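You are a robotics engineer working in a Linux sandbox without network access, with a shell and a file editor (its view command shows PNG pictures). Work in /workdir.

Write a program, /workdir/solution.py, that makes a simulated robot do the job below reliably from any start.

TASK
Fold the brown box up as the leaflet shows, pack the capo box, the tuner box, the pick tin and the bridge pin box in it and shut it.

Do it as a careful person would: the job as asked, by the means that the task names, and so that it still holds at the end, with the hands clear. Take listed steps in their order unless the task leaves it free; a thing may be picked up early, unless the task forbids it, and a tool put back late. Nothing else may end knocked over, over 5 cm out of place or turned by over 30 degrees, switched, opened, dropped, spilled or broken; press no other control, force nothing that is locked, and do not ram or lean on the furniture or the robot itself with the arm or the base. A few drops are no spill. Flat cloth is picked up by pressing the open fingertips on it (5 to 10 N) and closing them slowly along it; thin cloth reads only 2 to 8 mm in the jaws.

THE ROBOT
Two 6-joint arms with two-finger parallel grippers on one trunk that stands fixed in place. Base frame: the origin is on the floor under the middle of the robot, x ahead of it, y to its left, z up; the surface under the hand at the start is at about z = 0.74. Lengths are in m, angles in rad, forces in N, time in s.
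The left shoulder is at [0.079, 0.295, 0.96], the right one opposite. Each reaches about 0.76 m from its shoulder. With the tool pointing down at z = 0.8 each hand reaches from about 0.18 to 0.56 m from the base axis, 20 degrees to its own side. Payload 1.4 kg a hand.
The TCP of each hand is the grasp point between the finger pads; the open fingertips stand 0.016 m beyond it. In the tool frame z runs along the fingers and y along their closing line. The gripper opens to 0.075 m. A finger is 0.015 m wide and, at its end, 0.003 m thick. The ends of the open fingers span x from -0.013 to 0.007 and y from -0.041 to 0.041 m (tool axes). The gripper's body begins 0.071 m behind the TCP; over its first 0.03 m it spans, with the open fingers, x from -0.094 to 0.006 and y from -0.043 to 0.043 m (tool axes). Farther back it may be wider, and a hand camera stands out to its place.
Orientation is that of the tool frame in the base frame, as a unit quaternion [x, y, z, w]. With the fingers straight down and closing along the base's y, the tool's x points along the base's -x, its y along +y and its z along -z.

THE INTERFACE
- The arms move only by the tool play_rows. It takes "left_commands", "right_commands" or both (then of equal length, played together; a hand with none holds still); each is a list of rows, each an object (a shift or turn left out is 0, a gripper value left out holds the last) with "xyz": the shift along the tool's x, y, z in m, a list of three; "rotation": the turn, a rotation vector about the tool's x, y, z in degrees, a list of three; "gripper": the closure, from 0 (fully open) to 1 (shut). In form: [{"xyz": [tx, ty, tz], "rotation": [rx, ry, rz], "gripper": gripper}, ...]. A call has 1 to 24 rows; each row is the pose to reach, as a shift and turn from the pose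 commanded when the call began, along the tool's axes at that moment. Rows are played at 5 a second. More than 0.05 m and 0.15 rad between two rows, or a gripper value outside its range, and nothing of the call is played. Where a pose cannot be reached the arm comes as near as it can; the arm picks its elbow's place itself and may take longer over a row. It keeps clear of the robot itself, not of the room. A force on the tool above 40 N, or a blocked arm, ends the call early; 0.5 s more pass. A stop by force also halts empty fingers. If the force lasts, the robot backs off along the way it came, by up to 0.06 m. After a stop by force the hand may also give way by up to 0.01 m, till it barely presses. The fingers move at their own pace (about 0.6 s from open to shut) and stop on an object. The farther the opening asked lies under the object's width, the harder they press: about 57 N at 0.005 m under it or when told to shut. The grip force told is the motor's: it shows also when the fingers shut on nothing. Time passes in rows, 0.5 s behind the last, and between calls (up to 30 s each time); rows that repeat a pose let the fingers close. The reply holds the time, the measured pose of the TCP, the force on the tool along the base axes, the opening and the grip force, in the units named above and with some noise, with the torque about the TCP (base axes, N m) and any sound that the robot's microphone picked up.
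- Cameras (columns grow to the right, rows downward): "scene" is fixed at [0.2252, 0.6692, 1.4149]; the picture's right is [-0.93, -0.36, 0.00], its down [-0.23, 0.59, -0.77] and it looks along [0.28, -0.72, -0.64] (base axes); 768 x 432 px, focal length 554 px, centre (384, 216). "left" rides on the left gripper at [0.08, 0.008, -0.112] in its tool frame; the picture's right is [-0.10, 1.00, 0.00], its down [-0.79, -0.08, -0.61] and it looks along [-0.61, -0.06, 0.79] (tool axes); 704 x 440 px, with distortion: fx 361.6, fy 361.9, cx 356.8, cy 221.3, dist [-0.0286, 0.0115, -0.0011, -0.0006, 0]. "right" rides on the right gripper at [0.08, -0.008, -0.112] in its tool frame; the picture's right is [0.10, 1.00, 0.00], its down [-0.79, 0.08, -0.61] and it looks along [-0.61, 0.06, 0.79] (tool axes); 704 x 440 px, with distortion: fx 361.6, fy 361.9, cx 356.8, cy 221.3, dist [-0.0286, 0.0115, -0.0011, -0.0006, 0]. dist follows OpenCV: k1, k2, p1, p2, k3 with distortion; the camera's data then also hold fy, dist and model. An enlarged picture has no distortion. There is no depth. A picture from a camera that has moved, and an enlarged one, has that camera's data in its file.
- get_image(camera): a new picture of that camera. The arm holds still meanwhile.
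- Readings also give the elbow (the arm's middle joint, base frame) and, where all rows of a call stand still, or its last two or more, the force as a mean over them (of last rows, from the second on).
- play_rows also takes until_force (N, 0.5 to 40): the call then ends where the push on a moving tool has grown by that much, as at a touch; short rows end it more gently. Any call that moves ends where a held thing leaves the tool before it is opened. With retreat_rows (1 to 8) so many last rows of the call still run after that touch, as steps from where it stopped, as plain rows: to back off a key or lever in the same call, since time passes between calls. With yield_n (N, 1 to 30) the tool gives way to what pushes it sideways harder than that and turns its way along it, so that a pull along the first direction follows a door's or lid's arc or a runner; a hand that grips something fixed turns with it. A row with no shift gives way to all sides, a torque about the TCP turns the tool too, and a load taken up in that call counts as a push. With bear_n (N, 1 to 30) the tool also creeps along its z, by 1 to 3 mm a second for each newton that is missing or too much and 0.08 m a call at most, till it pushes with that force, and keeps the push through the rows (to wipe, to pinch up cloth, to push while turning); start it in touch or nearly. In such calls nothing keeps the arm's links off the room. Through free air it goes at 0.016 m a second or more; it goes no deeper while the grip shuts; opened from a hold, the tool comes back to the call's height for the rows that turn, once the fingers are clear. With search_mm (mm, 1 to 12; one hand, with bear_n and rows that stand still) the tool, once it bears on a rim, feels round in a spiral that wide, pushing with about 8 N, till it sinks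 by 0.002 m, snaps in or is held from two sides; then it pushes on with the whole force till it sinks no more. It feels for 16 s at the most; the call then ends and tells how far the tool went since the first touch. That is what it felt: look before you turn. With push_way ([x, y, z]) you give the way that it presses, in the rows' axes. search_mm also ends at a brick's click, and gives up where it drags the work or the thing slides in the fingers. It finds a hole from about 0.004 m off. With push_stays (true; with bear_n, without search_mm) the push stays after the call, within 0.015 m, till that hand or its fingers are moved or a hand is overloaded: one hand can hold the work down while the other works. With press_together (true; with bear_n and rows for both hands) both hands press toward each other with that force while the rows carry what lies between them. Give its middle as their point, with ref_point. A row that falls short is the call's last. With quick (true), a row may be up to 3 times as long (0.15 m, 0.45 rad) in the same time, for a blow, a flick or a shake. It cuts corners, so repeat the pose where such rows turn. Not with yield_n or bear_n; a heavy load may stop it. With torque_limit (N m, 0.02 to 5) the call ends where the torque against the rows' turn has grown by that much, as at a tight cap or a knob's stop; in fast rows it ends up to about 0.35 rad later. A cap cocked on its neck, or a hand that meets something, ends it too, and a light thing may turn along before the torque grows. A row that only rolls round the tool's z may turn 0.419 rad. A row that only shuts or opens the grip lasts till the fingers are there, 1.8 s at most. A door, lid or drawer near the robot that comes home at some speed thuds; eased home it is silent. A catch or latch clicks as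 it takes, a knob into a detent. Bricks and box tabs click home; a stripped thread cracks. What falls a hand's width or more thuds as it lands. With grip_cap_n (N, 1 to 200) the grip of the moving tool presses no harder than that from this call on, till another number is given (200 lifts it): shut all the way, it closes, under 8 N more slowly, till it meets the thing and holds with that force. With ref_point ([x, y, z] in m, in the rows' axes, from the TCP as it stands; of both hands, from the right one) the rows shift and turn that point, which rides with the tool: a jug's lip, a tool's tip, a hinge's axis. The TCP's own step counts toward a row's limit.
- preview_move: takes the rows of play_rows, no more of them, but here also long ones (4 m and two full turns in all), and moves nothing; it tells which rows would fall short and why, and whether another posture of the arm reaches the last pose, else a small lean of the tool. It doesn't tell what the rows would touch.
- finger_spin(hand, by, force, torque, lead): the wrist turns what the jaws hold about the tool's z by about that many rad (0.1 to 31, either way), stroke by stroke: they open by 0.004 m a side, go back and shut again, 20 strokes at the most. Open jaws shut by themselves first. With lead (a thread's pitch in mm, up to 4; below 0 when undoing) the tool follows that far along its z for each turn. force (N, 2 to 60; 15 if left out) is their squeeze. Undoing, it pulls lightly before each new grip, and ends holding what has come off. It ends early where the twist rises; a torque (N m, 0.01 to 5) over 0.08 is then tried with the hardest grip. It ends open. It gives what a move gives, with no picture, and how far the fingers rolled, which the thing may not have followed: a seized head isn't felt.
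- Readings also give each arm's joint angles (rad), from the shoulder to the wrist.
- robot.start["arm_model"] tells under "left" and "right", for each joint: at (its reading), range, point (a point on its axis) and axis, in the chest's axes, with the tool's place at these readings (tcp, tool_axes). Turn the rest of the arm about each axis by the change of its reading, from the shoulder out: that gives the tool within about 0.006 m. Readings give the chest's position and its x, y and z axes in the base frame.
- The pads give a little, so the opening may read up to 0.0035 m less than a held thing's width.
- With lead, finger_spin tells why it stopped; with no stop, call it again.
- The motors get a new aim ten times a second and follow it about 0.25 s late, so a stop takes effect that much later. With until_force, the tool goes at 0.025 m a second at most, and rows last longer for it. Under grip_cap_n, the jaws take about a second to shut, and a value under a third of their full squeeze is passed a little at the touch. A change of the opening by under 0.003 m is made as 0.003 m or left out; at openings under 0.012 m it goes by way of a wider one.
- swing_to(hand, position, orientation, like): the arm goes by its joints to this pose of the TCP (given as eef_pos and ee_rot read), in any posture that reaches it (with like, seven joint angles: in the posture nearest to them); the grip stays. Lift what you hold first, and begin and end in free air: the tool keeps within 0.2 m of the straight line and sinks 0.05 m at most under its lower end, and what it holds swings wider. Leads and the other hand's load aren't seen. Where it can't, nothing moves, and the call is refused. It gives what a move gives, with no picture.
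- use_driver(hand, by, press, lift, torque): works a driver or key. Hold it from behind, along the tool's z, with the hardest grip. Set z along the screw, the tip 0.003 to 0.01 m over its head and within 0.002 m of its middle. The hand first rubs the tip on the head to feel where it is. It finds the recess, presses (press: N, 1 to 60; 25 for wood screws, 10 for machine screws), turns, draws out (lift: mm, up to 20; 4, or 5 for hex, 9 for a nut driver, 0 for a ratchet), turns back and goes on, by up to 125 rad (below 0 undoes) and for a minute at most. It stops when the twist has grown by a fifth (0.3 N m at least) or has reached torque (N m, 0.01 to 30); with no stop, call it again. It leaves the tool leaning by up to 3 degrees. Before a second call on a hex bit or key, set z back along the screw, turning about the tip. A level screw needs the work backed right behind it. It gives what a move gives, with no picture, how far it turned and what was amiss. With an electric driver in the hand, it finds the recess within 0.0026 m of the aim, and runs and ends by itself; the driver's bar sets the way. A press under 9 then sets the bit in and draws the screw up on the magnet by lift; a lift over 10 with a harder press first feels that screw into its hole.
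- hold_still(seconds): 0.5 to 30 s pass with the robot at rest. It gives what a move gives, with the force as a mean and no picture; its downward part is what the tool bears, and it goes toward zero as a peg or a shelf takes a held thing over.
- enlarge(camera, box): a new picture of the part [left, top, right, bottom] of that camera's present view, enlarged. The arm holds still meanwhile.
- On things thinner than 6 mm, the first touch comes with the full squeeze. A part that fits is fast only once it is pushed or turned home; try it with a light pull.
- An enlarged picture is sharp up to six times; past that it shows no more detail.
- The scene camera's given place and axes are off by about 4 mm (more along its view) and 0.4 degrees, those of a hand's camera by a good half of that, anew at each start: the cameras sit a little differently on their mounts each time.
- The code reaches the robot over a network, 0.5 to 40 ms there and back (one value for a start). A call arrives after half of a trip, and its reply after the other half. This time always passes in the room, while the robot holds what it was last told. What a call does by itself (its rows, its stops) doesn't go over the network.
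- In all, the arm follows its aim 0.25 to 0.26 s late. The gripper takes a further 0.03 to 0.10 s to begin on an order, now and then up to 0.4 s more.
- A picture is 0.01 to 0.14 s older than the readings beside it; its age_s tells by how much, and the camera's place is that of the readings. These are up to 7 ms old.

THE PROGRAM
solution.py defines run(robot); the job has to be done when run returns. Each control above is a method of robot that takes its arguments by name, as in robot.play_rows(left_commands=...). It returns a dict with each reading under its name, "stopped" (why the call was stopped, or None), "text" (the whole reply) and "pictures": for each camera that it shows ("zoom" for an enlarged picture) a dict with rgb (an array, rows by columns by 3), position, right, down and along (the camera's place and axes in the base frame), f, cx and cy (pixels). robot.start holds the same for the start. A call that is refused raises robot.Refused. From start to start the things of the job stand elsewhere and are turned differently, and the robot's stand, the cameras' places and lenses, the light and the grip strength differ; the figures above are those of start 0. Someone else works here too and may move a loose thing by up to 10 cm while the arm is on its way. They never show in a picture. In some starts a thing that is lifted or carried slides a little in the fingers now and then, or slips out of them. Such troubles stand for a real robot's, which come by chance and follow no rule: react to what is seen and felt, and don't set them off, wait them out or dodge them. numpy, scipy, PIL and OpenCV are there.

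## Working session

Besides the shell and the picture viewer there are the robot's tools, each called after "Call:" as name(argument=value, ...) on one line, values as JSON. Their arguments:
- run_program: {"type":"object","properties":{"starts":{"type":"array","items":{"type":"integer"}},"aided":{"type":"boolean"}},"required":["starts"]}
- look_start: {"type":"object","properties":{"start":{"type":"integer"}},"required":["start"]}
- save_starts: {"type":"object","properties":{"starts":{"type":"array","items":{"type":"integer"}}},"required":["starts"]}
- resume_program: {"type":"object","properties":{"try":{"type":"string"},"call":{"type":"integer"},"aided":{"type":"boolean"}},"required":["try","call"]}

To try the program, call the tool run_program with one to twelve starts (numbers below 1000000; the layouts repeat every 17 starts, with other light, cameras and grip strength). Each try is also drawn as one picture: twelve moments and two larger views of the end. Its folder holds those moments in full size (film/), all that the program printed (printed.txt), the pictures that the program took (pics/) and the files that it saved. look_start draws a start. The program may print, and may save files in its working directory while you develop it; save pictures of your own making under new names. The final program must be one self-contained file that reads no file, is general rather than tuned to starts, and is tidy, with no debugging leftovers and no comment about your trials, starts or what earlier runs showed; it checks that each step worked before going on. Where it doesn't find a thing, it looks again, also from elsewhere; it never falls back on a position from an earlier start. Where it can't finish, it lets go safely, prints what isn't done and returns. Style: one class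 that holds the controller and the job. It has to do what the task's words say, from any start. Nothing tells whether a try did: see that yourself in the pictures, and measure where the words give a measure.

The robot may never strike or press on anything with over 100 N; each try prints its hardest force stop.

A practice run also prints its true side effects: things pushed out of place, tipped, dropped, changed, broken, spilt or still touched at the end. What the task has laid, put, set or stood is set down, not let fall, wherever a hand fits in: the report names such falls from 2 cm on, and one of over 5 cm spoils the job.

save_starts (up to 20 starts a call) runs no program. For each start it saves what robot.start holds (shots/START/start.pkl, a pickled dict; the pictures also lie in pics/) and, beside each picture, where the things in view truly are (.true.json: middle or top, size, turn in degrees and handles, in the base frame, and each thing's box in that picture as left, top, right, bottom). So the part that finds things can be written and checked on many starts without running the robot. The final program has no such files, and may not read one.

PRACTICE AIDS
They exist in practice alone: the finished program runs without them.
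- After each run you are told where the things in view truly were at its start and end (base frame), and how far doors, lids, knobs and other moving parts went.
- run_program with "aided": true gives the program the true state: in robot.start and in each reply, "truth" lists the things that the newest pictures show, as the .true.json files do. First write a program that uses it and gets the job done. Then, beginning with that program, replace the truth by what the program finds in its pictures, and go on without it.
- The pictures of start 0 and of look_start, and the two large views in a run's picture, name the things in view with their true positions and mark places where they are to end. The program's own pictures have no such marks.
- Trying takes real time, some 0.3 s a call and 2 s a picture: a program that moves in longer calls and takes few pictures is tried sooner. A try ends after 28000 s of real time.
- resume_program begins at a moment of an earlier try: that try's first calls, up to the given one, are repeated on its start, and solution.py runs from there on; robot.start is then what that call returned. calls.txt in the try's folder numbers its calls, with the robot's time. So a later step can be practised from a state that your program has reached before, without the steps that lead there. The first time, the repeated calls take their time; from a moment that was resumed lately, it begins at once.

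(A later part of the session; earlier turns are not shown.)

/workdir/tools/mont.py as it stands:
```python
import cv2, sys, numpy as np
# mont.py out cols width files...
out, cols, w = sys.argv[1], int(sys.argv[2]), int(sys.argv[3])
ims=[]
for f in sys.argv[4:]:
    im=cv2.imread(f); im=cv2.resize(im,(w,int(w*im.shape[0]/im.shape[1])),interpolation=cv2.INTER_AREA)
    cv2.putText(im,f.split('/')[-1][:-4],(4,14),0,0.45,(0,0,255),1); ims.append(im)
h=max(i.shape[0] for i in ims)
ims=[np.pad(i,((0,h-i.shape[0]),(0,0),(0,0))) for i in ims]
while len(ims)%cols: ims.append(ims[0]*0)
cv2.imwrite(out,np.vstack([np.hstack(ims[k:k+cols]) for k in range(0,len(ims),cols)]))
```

```bash
cd /workdir && sed -n 1,520p solution.py
```

```text
"""Folds the brown mailer box as its leaflet shows, packs the four small things into it and shuts it.

The arms are first calibrated on the flat blank. After every step both hand cameras look at the box,
and a model of its fifteen panels is fitted to the pictures; that tells where the box is and what is
left to do.

Box frame: u runs from the front wall to the lid, v to the left, z up from the table. Spots on the box
are given in mm, poses in m, folds in degrees. Moves are written for the left hand (s = 1) and are
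mirrored for the right one (s = -1).
"""
from contextlib import suppress

import cv2
import numpy as np
from scipy.ndimage import map_coordinates
from scipy.optimize import least_squares
from scipy.spatial.transform import Rotation

# ---------------------------------------------------------------------------------------- the robot
HAND = {1: "left", -1: "right"}
TABLE = 0.74
BODY = 0.166  # how far ahead the robot's body hangs over the table
TOUCH = TABLE + 0.0016  # where a fingertip seems to be that presses lightly on the blank
DOWN = np.diag([-1.0, 1.0, -1.0])
MIRROR = np.diag([1.0, -1.0, 1.0, 1.0])
LIMITS = np.array([(-2.583, 3.019), (-1.536, 2.059), (0.035, 3.054), (-1.536, 1.536), (0.035, 3.107), (-2.059, 2.059)])
# The soft joints: stiffness (N m/rad), friction and sag (a fixed part and a part per N m), play and flex (per N m).
GAIN = np.array([80.0, 80, 80, 10, 10, 10])
STICK = np.radians([(0.26, 0.33, 0.75, 0.57, 0.55, 0.62), (0, 0.09, 0, 0.3, 0.9, 0)])
SAG = np.radians([(0.05, 0.15, -0.08, -0.1, 0.05, 0.05), (0, -0.03, 0, 0, -0.4, 0)])
PLAY = np.radians([0.17, 0.06, 0.02, 0.05, 0.04, 0.03])
FLEX = np.radians([0, 0.1, 0.05, 0.5, 0.4, 0])
MASSES = ((1.47, (0, 0, 0.13)), (0.98, (0.12, 0, 0.05)), (0.47, (0.03, 0, -0.05)), (0.4, (0, 0, 0)), (0.7, (-0.04, 0, -0.09)))
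STRAIN = 0.112  # the farthest that a command may lie beyond the tool, lest the arm count as blocked
OPEN = 75
TIP = np.array([0.0005, 0, 0.015])
CORNER = np.array([0.006, 0, 0.015])
SLACK = (0, 0, 0)
# A finger from tip to root (mm): the tool's z, the x of its far edge, its thickness.
FINGER = np.array([(15, -5, 2.5), (-12, -29, 6), (-33, -52, 14), (-44, -72, 20), (-52, -94, 24), (-62, -94, 24)])
# Capsules round an arm (mm): link, both ends, radius, and whether it rides on the fingers.
SHELL = ((4, (3, 1, 12), (0, 12, -52), 8, 1), (4, (-3, 1, 12), (-88, 12, -52), 8, 1), (4, (2, 12, -62), (-90, 12, -62), 14, 1),
         (4, (-44, -22, -80), (-44, 22, -80), 26, 0), (4, (-44, 0, -95), (-44, 0, -170), 32, 0),
         (4, (-44, 0, -123), (80, 0, -121), 9, 0), (4, (86, 0, -119), (88, 0, -122), 22, 0),
         (2, (-8, 0, 0), (9, 0, -60), 46, 0), (2, (6, 0, -50), (68, 0, -77), 37, 0), (1, (0, 0, 60), (250, 0, 62), 42, 0))
# Views for the calibration: the spot looked at (mm from the middle of the work place) and the hand's lean.
CALIBRATION = ((0, 20, 8, 8, 20), (40, 0, 45, 12, 0), (0, 0, 25, 10, -45), (-40, 30, 5, 30, 0), (-20, 20, 15, 35, 85),
               (40, 20, 6, 12, 115), (0, 0, 32, -3, 85), (60, 30, 38, 20, 45))

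# ------------------------------------------------------------------------------------------ the box
HALF = 1.4  # half the card's thickness; the creases lie at that depth
# Panel: its parent, a point and the axis of their crease, its outline on the flat blank (left half, or left one of a pair).
PANELS = {
    "floor": (None, None, None, [(-69.1, 0), (-69.1, 86.5), (69, 86.5), (69, 0)]),
    "front": ("floor", (-69.1, 0), (0, 1), [(-69.1, 0), (-69.1, 86.6), (-114.1, 86.6), (-114.1, 0)]),
    "top": ("front", (-114.1, 0), (0, 1), [(-114.1, 0), (-114.1, 82.6), (-120.9, 82.6), (-120.9, 0)]),
    "inner": ("top", (-120.9, 0), (0, 1), [(-120.9, 0), (-120.9, 82.6), (-162.3, 79.7), (-162.3, 64.5), (-165.2, 63),
                                           (-165.2, 31), (-162.3, 29), (-162.3, 0)]),
    "back": ("floor", (69, 0), (0, -1), [(69, 0), (69, 85.2), (114, 85.2), (114, 0)]),
    "lid": ("back", (114, 0), (0, -1), [(114, 0), (114, 81.8), (240, 81.8), (240, 0)]),
    "tuck": ("lid", (240, 0), (0, -1), [(240, 0), (240, 76.1), (276, 63.8), (276, 0)]),
    "side": ("floor", (0, 86.5), (1, 0), [(-65.7, 86.5), (-65.7, 130), (65.7, 130), (65.7, 86.5)]),
    "fear": ("side", (-65.7, 0), (0, 1), [(-65.7, 88.7), (-123.3, 88.7), (-123.3, 118.2), (-103.5, 128.1), (-65.7, 128.1)]),
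    "bear": ("side", (65.7, 0), (0, -1), [(65.7, 88.7), (117.1, 88.7), (117.1, 118.2), (97.3, 128.1), (65.7, 128.1)]),
    "wing": ("lid", (0, 81.8), (1, 0), [(119.7, 81.8), (121.4, 87.5), (126, 94.1), (134.3, 101.9), (145.7, 109.7),
                                        (159.2, 116.9), (219.2, 116.9), (233, 81.8)]),
}
PARTS = [(name, s) for name, panel in PANELS.items() for s in ((1, -1) if panel[3][0][1] else (0,))]
CREASES = PARTS[1:]
ROLLING = 0.405  # the least x of the box that leaves a hand room before its front wall
# Least and greatest x, y and yaw at which the arms work best on the flat blank, and on the tray's lid.
STATIONS = (((0.39, -0.04, -4), (0.405, 0.04, 4)), ((0.376, -0.03, -1), (0.384, 0.03, 1)))
# Thing: its size, the direction of its hue against the mat's (degrees) and the least strength of that hue, its row in the box.
ROWS = FORE, AFT = -26, 23
THINGS = {"capo box": ((72, 36, 18), 0, 0.32, FORE), "tuner box": ((62, 40, 18), 115, 0.28, AFT),
          "pick tin": ((55, 40, 16), 287, 0.5, AFT), "bridge pin box": ((50, 36, 16), 217, 0.2, FORE)}


# ----------------------------------------------------------------------------------------- geometry
def turn(vector):
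    return cv2.Rodrigues(np.array(vector, float))[0]


def rot(axis, deg):
    return turn(np.radians(deg) * np.eye(3)["xyz".index(axis)])


def rotvec(r):
    return Rotation.from_matrix(r).as_rotvec()


def pose(p=(0, 0, 0), r=np.eye(3)):
    t = np.eye(4)
    t[:3, :3], t[:3, 3] = r, p
    return t


def inv(t):
    return pose(-t[:3, :3].T @ t[:3, 3], t[:3, :3].T)


def carry(t, points):
    return np.asarray(points, float) @ t[:3, :3].T + t[:3, 3]


def nudged(t, step):
    return t @ pose(step[:3], turn(step[3:6]))


def between(a, b):
    """Shift and turn from one pose to another, along the first one's axes."""
    d = inv(a) @ b
    return np.r_[d[:3, 3], rotvec(d[:3, :3])]


def blend(a, b, share):
    return nudged(a, share * between(a, b))


def lying(x, y, yaw):
    return pose((x, y, TABLE), rot("z", yaw))


def place_of(t):
    return np.array([t[0, 3], t[1, 3], np.degrees(np.arctan2(t[1, 0], t[0, 0]))])


def mirrored(s, t):
    return MIRROR @ t @ MIRROR if s < 0 else t


def lean(side=0, front=0, spin=0):
    """Axes of a left hand that leans to its own side and to the front; spin 90 turns its camera to its own side."""
    return rot("y", -front) @ rot("x", -side) @ rot("z", -spin) @ DOWN


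def at(spot, axes, point=TIP):
    """The tool pose with these axes that puts a point of the tool on a spot (mm)."""
    return pose(np.array(spot) / 1000 - axes @ point, axes)


def moved(t, u=0, v=0, z=0):
    return pose(np.array([u, v, z]) / 1000) @ t


def drawn_back(t, mm):
    return t @ pose((0, 0, -mm / 1000))


def viewing(spot, axes, mm):
    """The tool pose with these axes whose camera sees a spot from that far, clear of the fingers."""
    return at(spot, axes, (0.08, 0.008, -0.112) + rot("y", -22)[:, 2] * mm / 1000)


def to(goal=None, push=None, gap=None):
    """A way point: pose, push (N, then N m) and opening (mm); what is left out stays as it was."""
    return goal, push, gap


def links(s, q):
    """Frames of upper arm, forearm, wrist, palm and tool for an arm's six joint angles."""
    d = np.degrees(q)
    upper = pose((0.06, 0.3 * s, 0.96), rot("z", -s * d[0])) @ pose((0.02, 0, 0), rot("y", d[1]))
    fore = upper @ pose((0, 0, 0.264), rot("y", d[2] - 90))
    wrist = fore @ pose((0.245, 0, 0.06), rot("y", d[3] - 90))
    palm = wrist @ pose((0, 0, -0.074), rot("x", s * (d[4] - 90)))
    return upper, fore, wrist, palm, palm @ pose(r=rot("z", s * d[5])) @ pose((-0.044, 0, -0.1663), DOWN)


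def corrected(s, q, errors):
    """The tool's pose for joint angles, given the errors of the joints and of the shoulder's place."""
    return pose(errors[12:]) @ links(s, q + errors[:6])[-1]


def joints_for(s, t):
    """Joint angles for a tool pose, and their least margin (rad) to a limit; below 0 it is out of reach."""
    w = carry(t, (-0.044, 0, -0.1663)) - (0.06, 0.3 * s, 0.96)
    bearing = np.arctan2(w[1], w[0])
    m = rot("z", -np.degrees(bearing)) @ t[:3, :3] @ DOWN
    pitch, yaw, roll = np.arctan2(m[0, 2], m[2, 2]), -np.arcsin(np.clip(m[1, 2], -1, 1)), np.arctan2(m[1, 0], m[1, 1])
    x, z = np.hypot(w[0], w[1]) - 0.02 + 0.074 * np.sin(pitch), w[2] + 0.074 * np.cos(pitch)
    a, b, span = 0.264, np.hypot(0.245, 0.06), np.hypot(x, z)
    bend = np.arccos(np.clip((span ** 2 - a * a - b * b) / (2 * a * b), -1, 0.953))  # never quite straight
    shoulder = np.arctan2(x, z) - np.arctan2(b * np.sin(bend), a + b * np.cos(bend))
    elbow = bend + np.arctan2(0.06, 0.245)
    q = np.array([-s * bearing, shoulder, elbow, pitch + np.pi - shoulder - elbow, np.pi / 2 + s * yaw, s * roll])
    return q, min((q - LIMITS[:, 0]).min(), (LIMITS[:, 1] - q).min(), 5 * (a + b - 0.012 - span))


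def ease(s, *poses):
    """The least margin (rad) that an arm has at these tool poses, as far as it matters."""
    angles, margins = zip(*(joints_for(s, t) for t in poses))
    return min(*margins, *(1.9 - abs(q[5]) for q in angles), 0.3)


def within(s, q):
    """The tool pose at these joint angles, cut to what the arm can take."""
    return links(s, np.clip(q, LIMITS[:, 0] + (0.01, 0.01, 0.55, 0.01, 0.05, 0.01), LIMITS[:, 1] - 0.01))[-1]


def torques(s, q, push=np.zeros(6)):
    """Joint torques of the arm's own weight, and those that make a force and moment at the fingertips."""
    frames = upper, fore, wrist, palm, tool = links(s, q)
    points = np.array([(0.06, 0.3 * s, 0.96), upper[:3, 3], fore[:3, 3], wrist[:3, 3], palm[:3, 3], palm[:3, 3]])
    axes = np.array([(0, 0, -s), upper[:3, 1], upper[:3, 1], upper[:3, 1], s * palm[:3, 0], s * palm[:3, 2]])
    weight = np.zeros(6)
    for i, (frame, (mass, middle)) in enumerate(zip(frames, MASSES)):
        arm = carry(frame, middle) - points
        weight[:i + 2] -= 9.81 * mass * (axes[:, 0] * arm[:, 1] - axes[:, 1] * arm[:, 0])[:i + 2]
    return weight, np.cross(axes, carry(tool, TIP) - points) @ push[:3] + axes @ push[3:]


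def finger_points(gap, which=(1, -1)):
    """Points along the fingers' edges, in the tool frame."""
    z = np.r_[np.arange(15, -33, -1.0), np.arange(-33, -63, -3.0)]
    far, thick = (np.interp(-z, -FINGER[:, 0], FINGER[:, k]) for k in (1, 2))
    return np.vstack([np.column_stack([x + 0 * z, side * (gap / 2 + depth), z])
                      for side in which for x in (6, far, (6 + far) / 2) for depth in (0 * z, thick)]) / 1000


def hand_points(gap):
    """Points on the fingers, the gripper's body and the camera."""
    body = [(x, y, -75) for x in range(-94, 7, 20) for y in (-43, 0, 43)]
    camera = [(x, y, -112 + z) for x in (30, 65, 105) for y in (-22, 22) for z in (-20, 8)]
    return np.vstack([finger_points(gap)[::4], np.array(body + camera) / 1000])


def shell(s, q, gap):
    """Ends and radii of the capsules round an arm."""
    frames = links(s, q)
    parts = [(carry(frames[link], (np.array([a, b]) + (0, rides * gap / 2, 0)) * (1, side, 1) / 1000), radius / 1000)
             for link, a, b, radius, rides in SHELL for side in (1, -1)[:1 + rides]]
    return np.array([part[0] for part in parts]), np.array([part[1] for part in parts])


def folded(name, folds):
    """Carries the flat blank's points of a (left) panel to their place at these folds."""
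    parent, point, axis, _ = PANELS[name]
    if parent is None:
        return np.eye(4)
    p, r = np.array([*point, HALF]) / 1000, turn(np.radians(folds.get(name, 0)) * np.array([*axis, 0]))
    return folded(parent, folds) @ pose(p - r @ p, r)


def outline(name):
    points = np.array(PANELS[name][3], float)
    return points if points[0, 1] else np.vstack([points[1:-1], points[-2:0:-1] * (1, -1)])


def inside(polygon, points):
    a, b, x, y = polygon, np.roll(polygon, -1, 0), points[:, :1], points[:, 1:2]
    edge = a[:, 0] + (y - a[:, 1]) * (b[:, 0] - a[:, 0]) / (b[:, 1] - a[:, 1] + 1e-12)
    return (((a[:, 1] > y) != (b[:, 1] > y)) & (x < edge)).sum(1) % 2 == 1


def standoff(name, folds, points):
    """How far (mm) the nearest of these points stands off a panel's outer face."""
    local = carry(inv(folded(name, folds)), points) * 1000
    return -local[inside(outline(name), local), 2].max(initial=-99)


def against(name, folds, spot, axes, gap=0.0, finger=0, clear=0.0):
    """The tool pose with a fingertip over a spot of a panel, and that finger just touching the panel's outer face."""
    frame = folded(name, folds)
    t = frame @ at((*spot, 0), frame[:3, :3].T @ axes, TIP + (0, finger * (gap / 2 + 1) / 1000, 0))
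    off = standoff(name, folds, carry(t, finger_points(gap, (finger,) if finger else (1, -1))))
    return moved(t, *frame[:3, 2] * (min(off, 0) - clear))


def inward(name, folds):
    """The way (box frame) in which a push folds a panel further."""
    return folded(name, folds)[:3, 2]


def panel_frames(box, folds):
    """Frames of all panels, from the box's pose and the angles of its creases."""
    sides = {s: {name: angle for (name, side), angle in folds.items() if side in (0, s)} for s in (1, 0, -1)}
    return [box @ (MIRROR if s < 0 else np.eye(4)) @ folded(name, sides[s]) for name, s in PARTS]


def rim(name):
    """Points round a panel's edge (m) and the outward directions there."""
    corners, points, ways = outline(name), [], []
    for a, b in zip(corners, np.roll(corners, -1, 0)):
        length = np.linalg.norm(b - a)
        way = np.array([a[1] - b[1], b[0] - a[0]]) / length
        way *= -1 if inside(corners, ((a + b) / 2 + 0.2 * way)[None])[0] else 1
        for share in np.arange(2.5, length - 2, 4) / length:
            points.append((*(a + share * (b - a)), HALF))
            ways.append((*way, 0))
    return np.array(points) / 1000, np.array(ways)


OUTLINES = [outline(name) for name, _ in PARTS]
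CORNERS = [np.column_stack([corners, np.full(len(corners), HALF)]) / 1000 for corners in OUTLINES]
RIMS = [rim(name) for name, _ in PARTS]


# ----------------------------------------------------------------------------------------- pictures
def camera_pose(picture):
    u, _, v = np.linalg.svd(np.column_stack([picture[axis] for axis in ("right", "down", "along")]))
    return pose(picture["position"], u @ v)


def pixels(view, points):
    local = carry(inv(view["pose"]), points)
    return local[..., :2] / np.maximum(local[..., 2:], 0.01) * view["focal"] + view["centre"]


def rays(view, spots):
    return np.column_stack([(spots - view["centre"]) / view["focal"], np.ones(len(spots))]) @ view["pose"][:3, :3].T


def sample(image, spots):
    return map_coordinates(image, [spots[..., 1], spots[..., 0]], order=1)


def fill(mask, spots, value=1):
    cv2.fillPoly(mask, [np.round(np.clip(spots, -4000, 4000) * 8).astype(np.int32)], value, shift=3)


def hull(spots):
    return cv2.convexHull(spots.astype(np.float32))[:, 0]


def mat_hue(hues):
    """The green mat's hue among a picture's: whatever the colour cast, those of card and white paper lie at fixed steps from it."""
    counts = np.log(cv2.GaussianBlur(np.histogram2d(*hues.T, bins=100, range=[(-0.5, 0.5)] * 2)[0], (0, 0), 1.5) + 100)
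    red, blue = np.mgrid[20:61, 20:56].reshape(2, -1)
    score = 2 * counts[red, blue] + counts[red + 25, blue - 15] + counts[red + 11, blue + 7] - ((red - 42) ** 2 + (blue - 38) ** 2) / 100
    peak = (np.array([red, blue])[:, score.argmax()] - 49.5) / 100
    return np.median([peak, *hues[np.linalg.norm(hues - peak, axis=1) < 0.07][::20]], 0)


def view_of(picture, where):
    """A picture without distortion, its colours told against the green mat's, and how like card each pixel is."""
    focal, centre = np.array([picture["f"], picture.get("fy") or picture["f"]]), np.array([picture["cx"], picture["cy"]])
    rgb = np.asarray(picture["rgb"], np.float32)
    if picture.get("dist") is not None:
        rgb = cv2.undistort(rgb, np.vstack([np.column_stack([np.diag(focal), centre]), (0, 0, 1)]), np.array(picture["dist"]))
    rgb = cv2.GaussianBlur(rgb, (0, 0), 0.8) + 4
    hue, light = np.log(rgb[..., ::2] / rgb[..., 1:2]), rgb.mean(2)
    green = mat_hue(hue[light > 60])
    hue -= green
    depth = np.clip((hue - (0.24, -0.12)) @ (0.16, -0.26) / 0.093, 0, 1)
    off = np.linalg.norm(hue - (0.24, -0.12) - depth[..., None] * (0.16, -0.26), axis=2)
    card = np.clip((0.12 - off) / 0.05, -1, 1) * (light > 38)
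    bare = (np.linalg.norm(hue, axis=2) < 0.1) & (light > 0.4 * np.median(light))
    other = cv2.morphologyEx(np.float32(~bare & (card < 0)), cv2.MORPH_OPEN, np.ones((5, 5)))
    return dict(pose=where, focal=focal, centre=centre, hue=hue, white=-green @ (1, 1j), light=light, card=np.float32(card), bare=np.float32(bare),
                other=other, free=np.ones_like(light))


def cluttered(views, points):
    """Which points may lie in something other than the box: one picture shows such a thing there, and none the bare mat."""
    bare, other = (np.any([sample(view[kind], pixels(view, points)) > 0.5 for view in views], 0) for kind in ("bare", "other"))
    return other & ~bare


def hits(frames, origin, ways):
    """How far along each ray every panel is met."""
    found = np.full((len(frames), len(ways)), np.inf)
    for k, (frame, corners) in enumerate(zip(frames, OUTLINES)):
        start, way = carry(inv(frame), origin) * 1000, ways @ frame[:3, :3] * 1000
        far = (HALF - start[2]) / (way[:, 2] + 1e-9)
        met = (far > 0) & inside(corners + 0.4 * np.sign(corners - corners.mean(0)), start + far[:, None] * way)
        found[k, met] = far[met]
    return found


def covered(views, frames):
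    """How well the panels' shadows in the pictures cover the card and nothing else."""
    corners, total = [carry(frame, points) for frame, points in zip(frames, CORNERS)], 0
    for view in views:
        card = view["card"][::2, ::2]
        mask = np.zeros(card.shape, np.uint8)
        for spots in np.split(pixels(view, np.vstack(corners)) / 2, np.cumsum([len(c) for c in corners])[:-1]):
            fill(mask, spots)
        total += cv2.sumElems(cv2.multiply(card, mask, dtype=cv2.CV_32F))[0]
    return total


def contour(view, frames, reach):
    """The model's outline in a picture: panel and place of each point, its normal, and where card ends near it (else nan)."""
    owner = np.concatenate([np.full(len(points), k) for k, (points, _) in enumerate(RIMS)])
    local, ways = (np.vstack(part) for part in zip(*RIMS))
    axes, origins = np.array(frames)[owner, :3, :3], np.array(frames)[owner, :3, 3]

    def seen(points):
        return pixels(view, np.einsum("nij,nj->ni", axes, points) + origins)
    middle = seen(local)
    along = seen(local + np.cross(ways, (0, 0, 0.001))) - middle
    normal = along[:, ::-1] * (1, -1) / np.linalg.norm(along, axis=1)[:, None]
    normal *= np.sign(((seen(local + 0.001 * ways) - middle) * normal).sum(1))[:, None]
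    local[:, 2] += np.sign(((seen(local + (0, 0, 0.001)) - middle) * normal).sum(1)) * HALF / 1000
    spots = seen(local)
    keep = np.all([sample(view["free"], spots + d * normal) > 0.99 for d in (-4, 0, 4)], 0)
    for d in (1.5, 4):
        keep &= np.isinf(hits(frames, view["pose"][:3, 3], rays(view, spots + d * normal)).min(0))
    owner, local, spots, normal = owner[keep], local[keep], spots[keep], normal[keep]
    steps = np.arange(-reach - 3, reach + 3.1, 0.5)
    line = spots[:, None] + steps[:, None] * normal[:, None]
    red, card, steps = sample(view["hue"][..., 0], line), sample(view["card"], line), steps[6:-6]
    drop = (red[:, 4:-8] - red[:, 8:-4]) * (card[:, :-12] > -0.5) * (card[:, 12:] < 0)
    best = np.argmax(drop * np.exp(-0.5 * (steps / reach) ** 2), 1)
    near = np.maximum(drop, 0) ** 2 * (abs(steps - steps[best, None]) < 1.6)
    shift = np.where(near.max(1, initial=0) > 0.07 ** 2, near @ steps / (near.sum(1) + 1e-9), np.nan)
    return owner, local, normal, spots + shift[:, None] * normal


def misses(view, frames, marks):
    """How far (pixels) the model's outline points lie off the edges that were found for them."""
    owner, local, normal, found = marks
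    frames = np.array(frames)[owner]
    return ((pixels(view, np.einsum("nij,nj->ni", frames[:, :3, :3], local) + frames[:, :3, 3]) - found) * normal).sum(1)


def fitted(model, start, spread, reaches):
    """Fits the numbers of a model (they give views and panel frames) to the edges.

    Gives the numbers, their inverse covariance in units of the spread, and each panel's share of outline found."""
    x = np.zeros(len(start))
    for reach in reaches:
        views, frames = model(start + x * spread)
        marks = [contour(view, frames, reach) for view in views]

        def errors(numbers):
            views, frames = model(start + numbers * spread)
            return np.concatenate([misses(view, frames, mark) for view, mark in zip(views, marks)])
        error = errors(x)
        found = np.isfinite(error)
        slope = np.column_stack([errors(x + 0.01 * e) - error for e in np.eye(len(x))])[found] / 0.01
        error, step = error[found], np.zeros(len(x))
        for _ in range(6):
            weight = 1 / (max(0.6, reach / 5) ** 2 + (error + slope @ step) ** 2) / 2
            sureness = (slope.T * weight) @ slope + np.eye(len(x))
            step = -np.linalg.solve(sureness, slope.T @ (weight * error) + x)
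        x += step
    owner, good = np.concatenate([mark[0] for mark in marks]), abs(np.nan_to_num(errors(x), nan=9)) < 1.5
    return start + x * spread, sureness, [np.bincount(owner, share, len(PARTS)) for share in (good, None)]


def find_blank(view):
    """Where the flat blank lies by one picture: x, y, yaw, and the share of it that is seen to match."""
    cell, best = 0.004, (0.4, 0, 0, -1)
    x, y = np.meshgrid(np.arange(-0.15, 1.0, cell), np.arange(-0.65, 0.65, cell), indexing="ij")
    table = sample(view["card"], pixels(view, np.dstack([x, y, np.full_like(x, TABLE + 0.003)])))
    for yaw in np.arange(-44, 45, 2):
        shape = np.zeros((161, 161), np.uint8)
        for frame, corners in zip(panel_frames(lying(0, 0, yaw), {}), CORNERS):
            fill(shape, carry(frame, corners)[:, 1::-1] / cell + 80)
        score = cv2.matchTemplate(table, 2 * shape.astype(np.float32) - cv2.dilate(shape, np.ones((13, 13))), cv2.TM_CCORR)
        i, j = np.unravel_index(score.argmax(), score.shape)
        if score[i, j] / shape.sum() > best[3]:
            best = (x[i + 80, 0], y[0, j + 80], yaw, score[i, j] / shape.sum())
    return best


def searched(score, start, steps, ranges):
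    """The numbers that score best: each is tried over its range, if it has one, and in ever finer steps."""
    best, top = np.array(start, float), score(start)
    for fineness in (1, 1, 0.4, 0.4, 0.15):
        for k, step in enumerate(steps):
            for values in (ranges[k] * (fineness == 1), best[k] + fineness * step * np.array([-2, -1, 1, 2] if step else [])):
                for value in values:
                    trial = np.r_[best[:k], value, best[k + 1:]]
                    gain = score(trial) - top
                    if gain > 0:
                        best, top = trial, top + gain
    return best


def wing_fold(view, box, folds):
    """A folded wing does not show in the outline; its angle is told by the dark line of its cut edge, where that is seen."""
    angles, edge = np.arange(30, 121), np.linspace((163, 116.9, HALF), (215, 116.9, HALF), 27) / 1000
    lines = np.array([pixels(view, carry(box @ folded("wing", {**folds, "wing": angle}), edge)) for angle in angles])
    light = np.log(sample(view["light"], lines) + 1).mean(1)
    dark = np.minimum(light[:-12], light[12:]) - light[6:-6]
    return angles[6 + dark.argmax()] if dark.max() > 0.09 else folds["wing"]


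def block(place, size):
    return carry(place, [np.multiply(size, (x, y, z)) / 1000 for x in (-0.5, 0.5) for y in (-0.5, 0.5) for z in (0, 1)])


def patches(view, name):
    """Outlines of the patches in a thing's colour: as it is, and as glare fades it toward white."""
    _, shade, strength, _ = THINGS[name]
    hue, way = view["hue"] @ (1, 1j), np.exp(1j * np.radians(shade))
    colour, white = hue / way, view["white"]
    pure = (colour.real > strength) & (abs(colour.imag) < 0.36 * colour.real)
    faded = (hue - white) * abs(2 * strength * way - white) / (2 * strength * way - white)
    faded = (faded.real > -0.05) & (abs(faded.imag) < 0.06 + 0.25 * faded.real) & (abs(hue) > 0.11)
    for mask in (pure, pure | faded):
        mask = np.uint8(mask & (view["light"] > 12) & (view["free"] > 0))
        mask = cv2.morphologyEx(cv2.morphologyEx(mask, cv2.MORPH_CLOSE, np.ones((3, 3))), cv2.MORPH_OPEN, np.ones((3, 3)))
        for patch in cv2.findContours(mask, cv2.RETR_EXTERNAL, cv2.CHAIN_APPROX_SIMPLE)[0]:
            x, y, width, height = cv2.boundingRect(patch)
            if pure[y:y + height, x:x + width].mean() > 0.05:
                yield hull(patch[:, 0])


def resting(size, x, y, yaw, pitch=0):
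    """The pose of a block with its lowest edge on the table."""
    return lying(x, y, yaw) @ pose((0, 0, abs(np.sin(np.radians(pitch))) * size[0] / 2000), rot("y", pitch))


def find_thing(view, name, propped=False):
    """The patch of a picture that is most like a thing: its misfit (mm), its pose, and its size as it lies (flat, on edge or propped up)."""
    length, width, height = THINGS[name][0]
    ways = np.array([(np.cos(a), np.sin(a)) for a in np.linspace(0, 2 * np.pi, 32, endpoint=False)]).T
    guesses = [(size, doubt, (yaw,)) for size, doubt in (((length, width, height), 0), ((length, height, width), 0.6)) for yaw in (0, 60, 120)]
    guesses += [((length, width, height), 2.2, (yaw, 35)) for yaw in range(0, 360 * propped, 60)]
    eye, best = view["pose"][:3, 3], (np.inf, None, None)
    for spots in patches(view, name):
        ray = rays(view, (spots.min(0) + spots.max(0))[None] / 2)[0]
        far = (TABLE + 0.01 - eye[2]) / ray[2]
        middle, mm = eye + far * ray, 1000 * far / view["focal"][0]
        if not (far > 0 and 0.1 < middle[0] < 0.8 and abs(middle[1]) < 0.6 and 400 < cv2.contourArea(spots) * mm ** 2 < 6000):
            continue
```

```bash
cd /workdir && python3 tools/mont.py tmp/chk181.png 3 560 runs/181_start213/pics/451_left.png runs/181_start214/pics/454_left.png runs/181_start215/pics/459_left.png runs/181_start216/pics/481_left.png runs/181_start217/pics/488_left.png runs/181_start218/pics/460_left.png runs/181_start219/pics/467_left.png runs/181_start220/pics/455_left.png runs/181_start221/pics/485_left.png runs/181_start222/pics/455_left.png runs/181_start223/pics/446_left.png runs/181_start224/pics/453_left.png
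```

```text
(no output)
```

View /workdir/tmp/chk181.png

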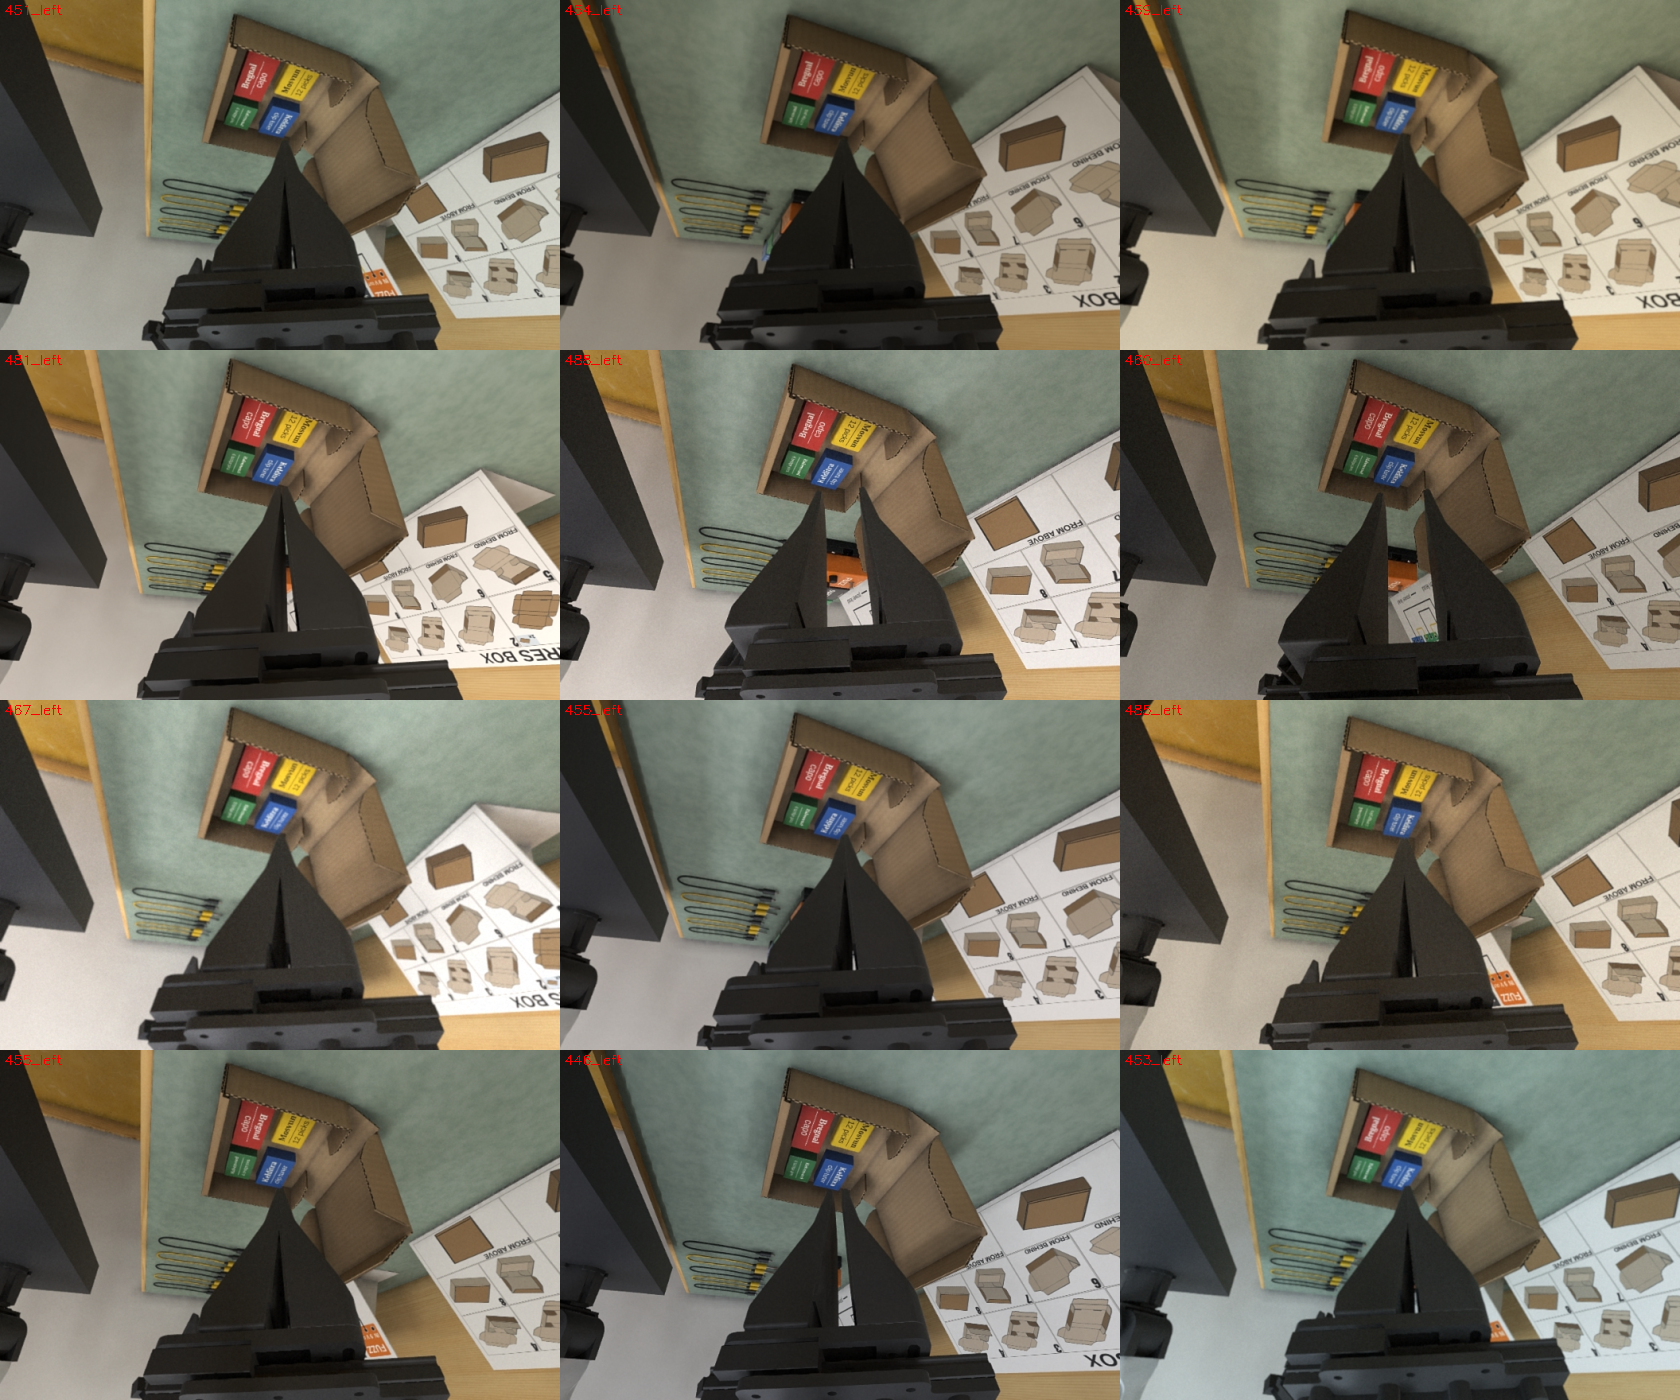

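```bash
cd /workdir && fs=""; for s in 213 214 215 216 217 218 219 220 221 222 223 224; do fs="$fs $(ls runs/181_start$s/pics/*_right.png | tail -1)"; done; python3 tools/mont.py tmp/chk181b.png 3 560 $fs; for s in 213 214 215 216 217 218 219 220 221 222 223 224; do echo "== $s"; cat runs/181_start$s/printed.txt; done
```

```text
== 213
The box is folded, packed and shut.
== 214
The box is folded, packed and shut.
== 215
The box is folded, packed and shut.
== 216
Trouble with packing the bridge pin box: the bridge pin box is not between the fingers
The box is folded, packed and shut.
== 217
Trouble with packing the capo box: stopped in row 17 (left hand): the held thing left the tool; the commanded pose is now the measured one
The box is folded, packed and shut.
== 218
The box is folded, packed and shut.
== 219
Trouble with packing the tuner box: the tuner box is not between the fingers
The box is folded, packed and shut.
== 220
The box is folded, packed and shut.
== 221
The box is folded, packed and shut.
== 222
The box is folded, packed and shut.
== 223
The box is folded, packed and shut.
== 224
The box is folded, packed and shut.
```

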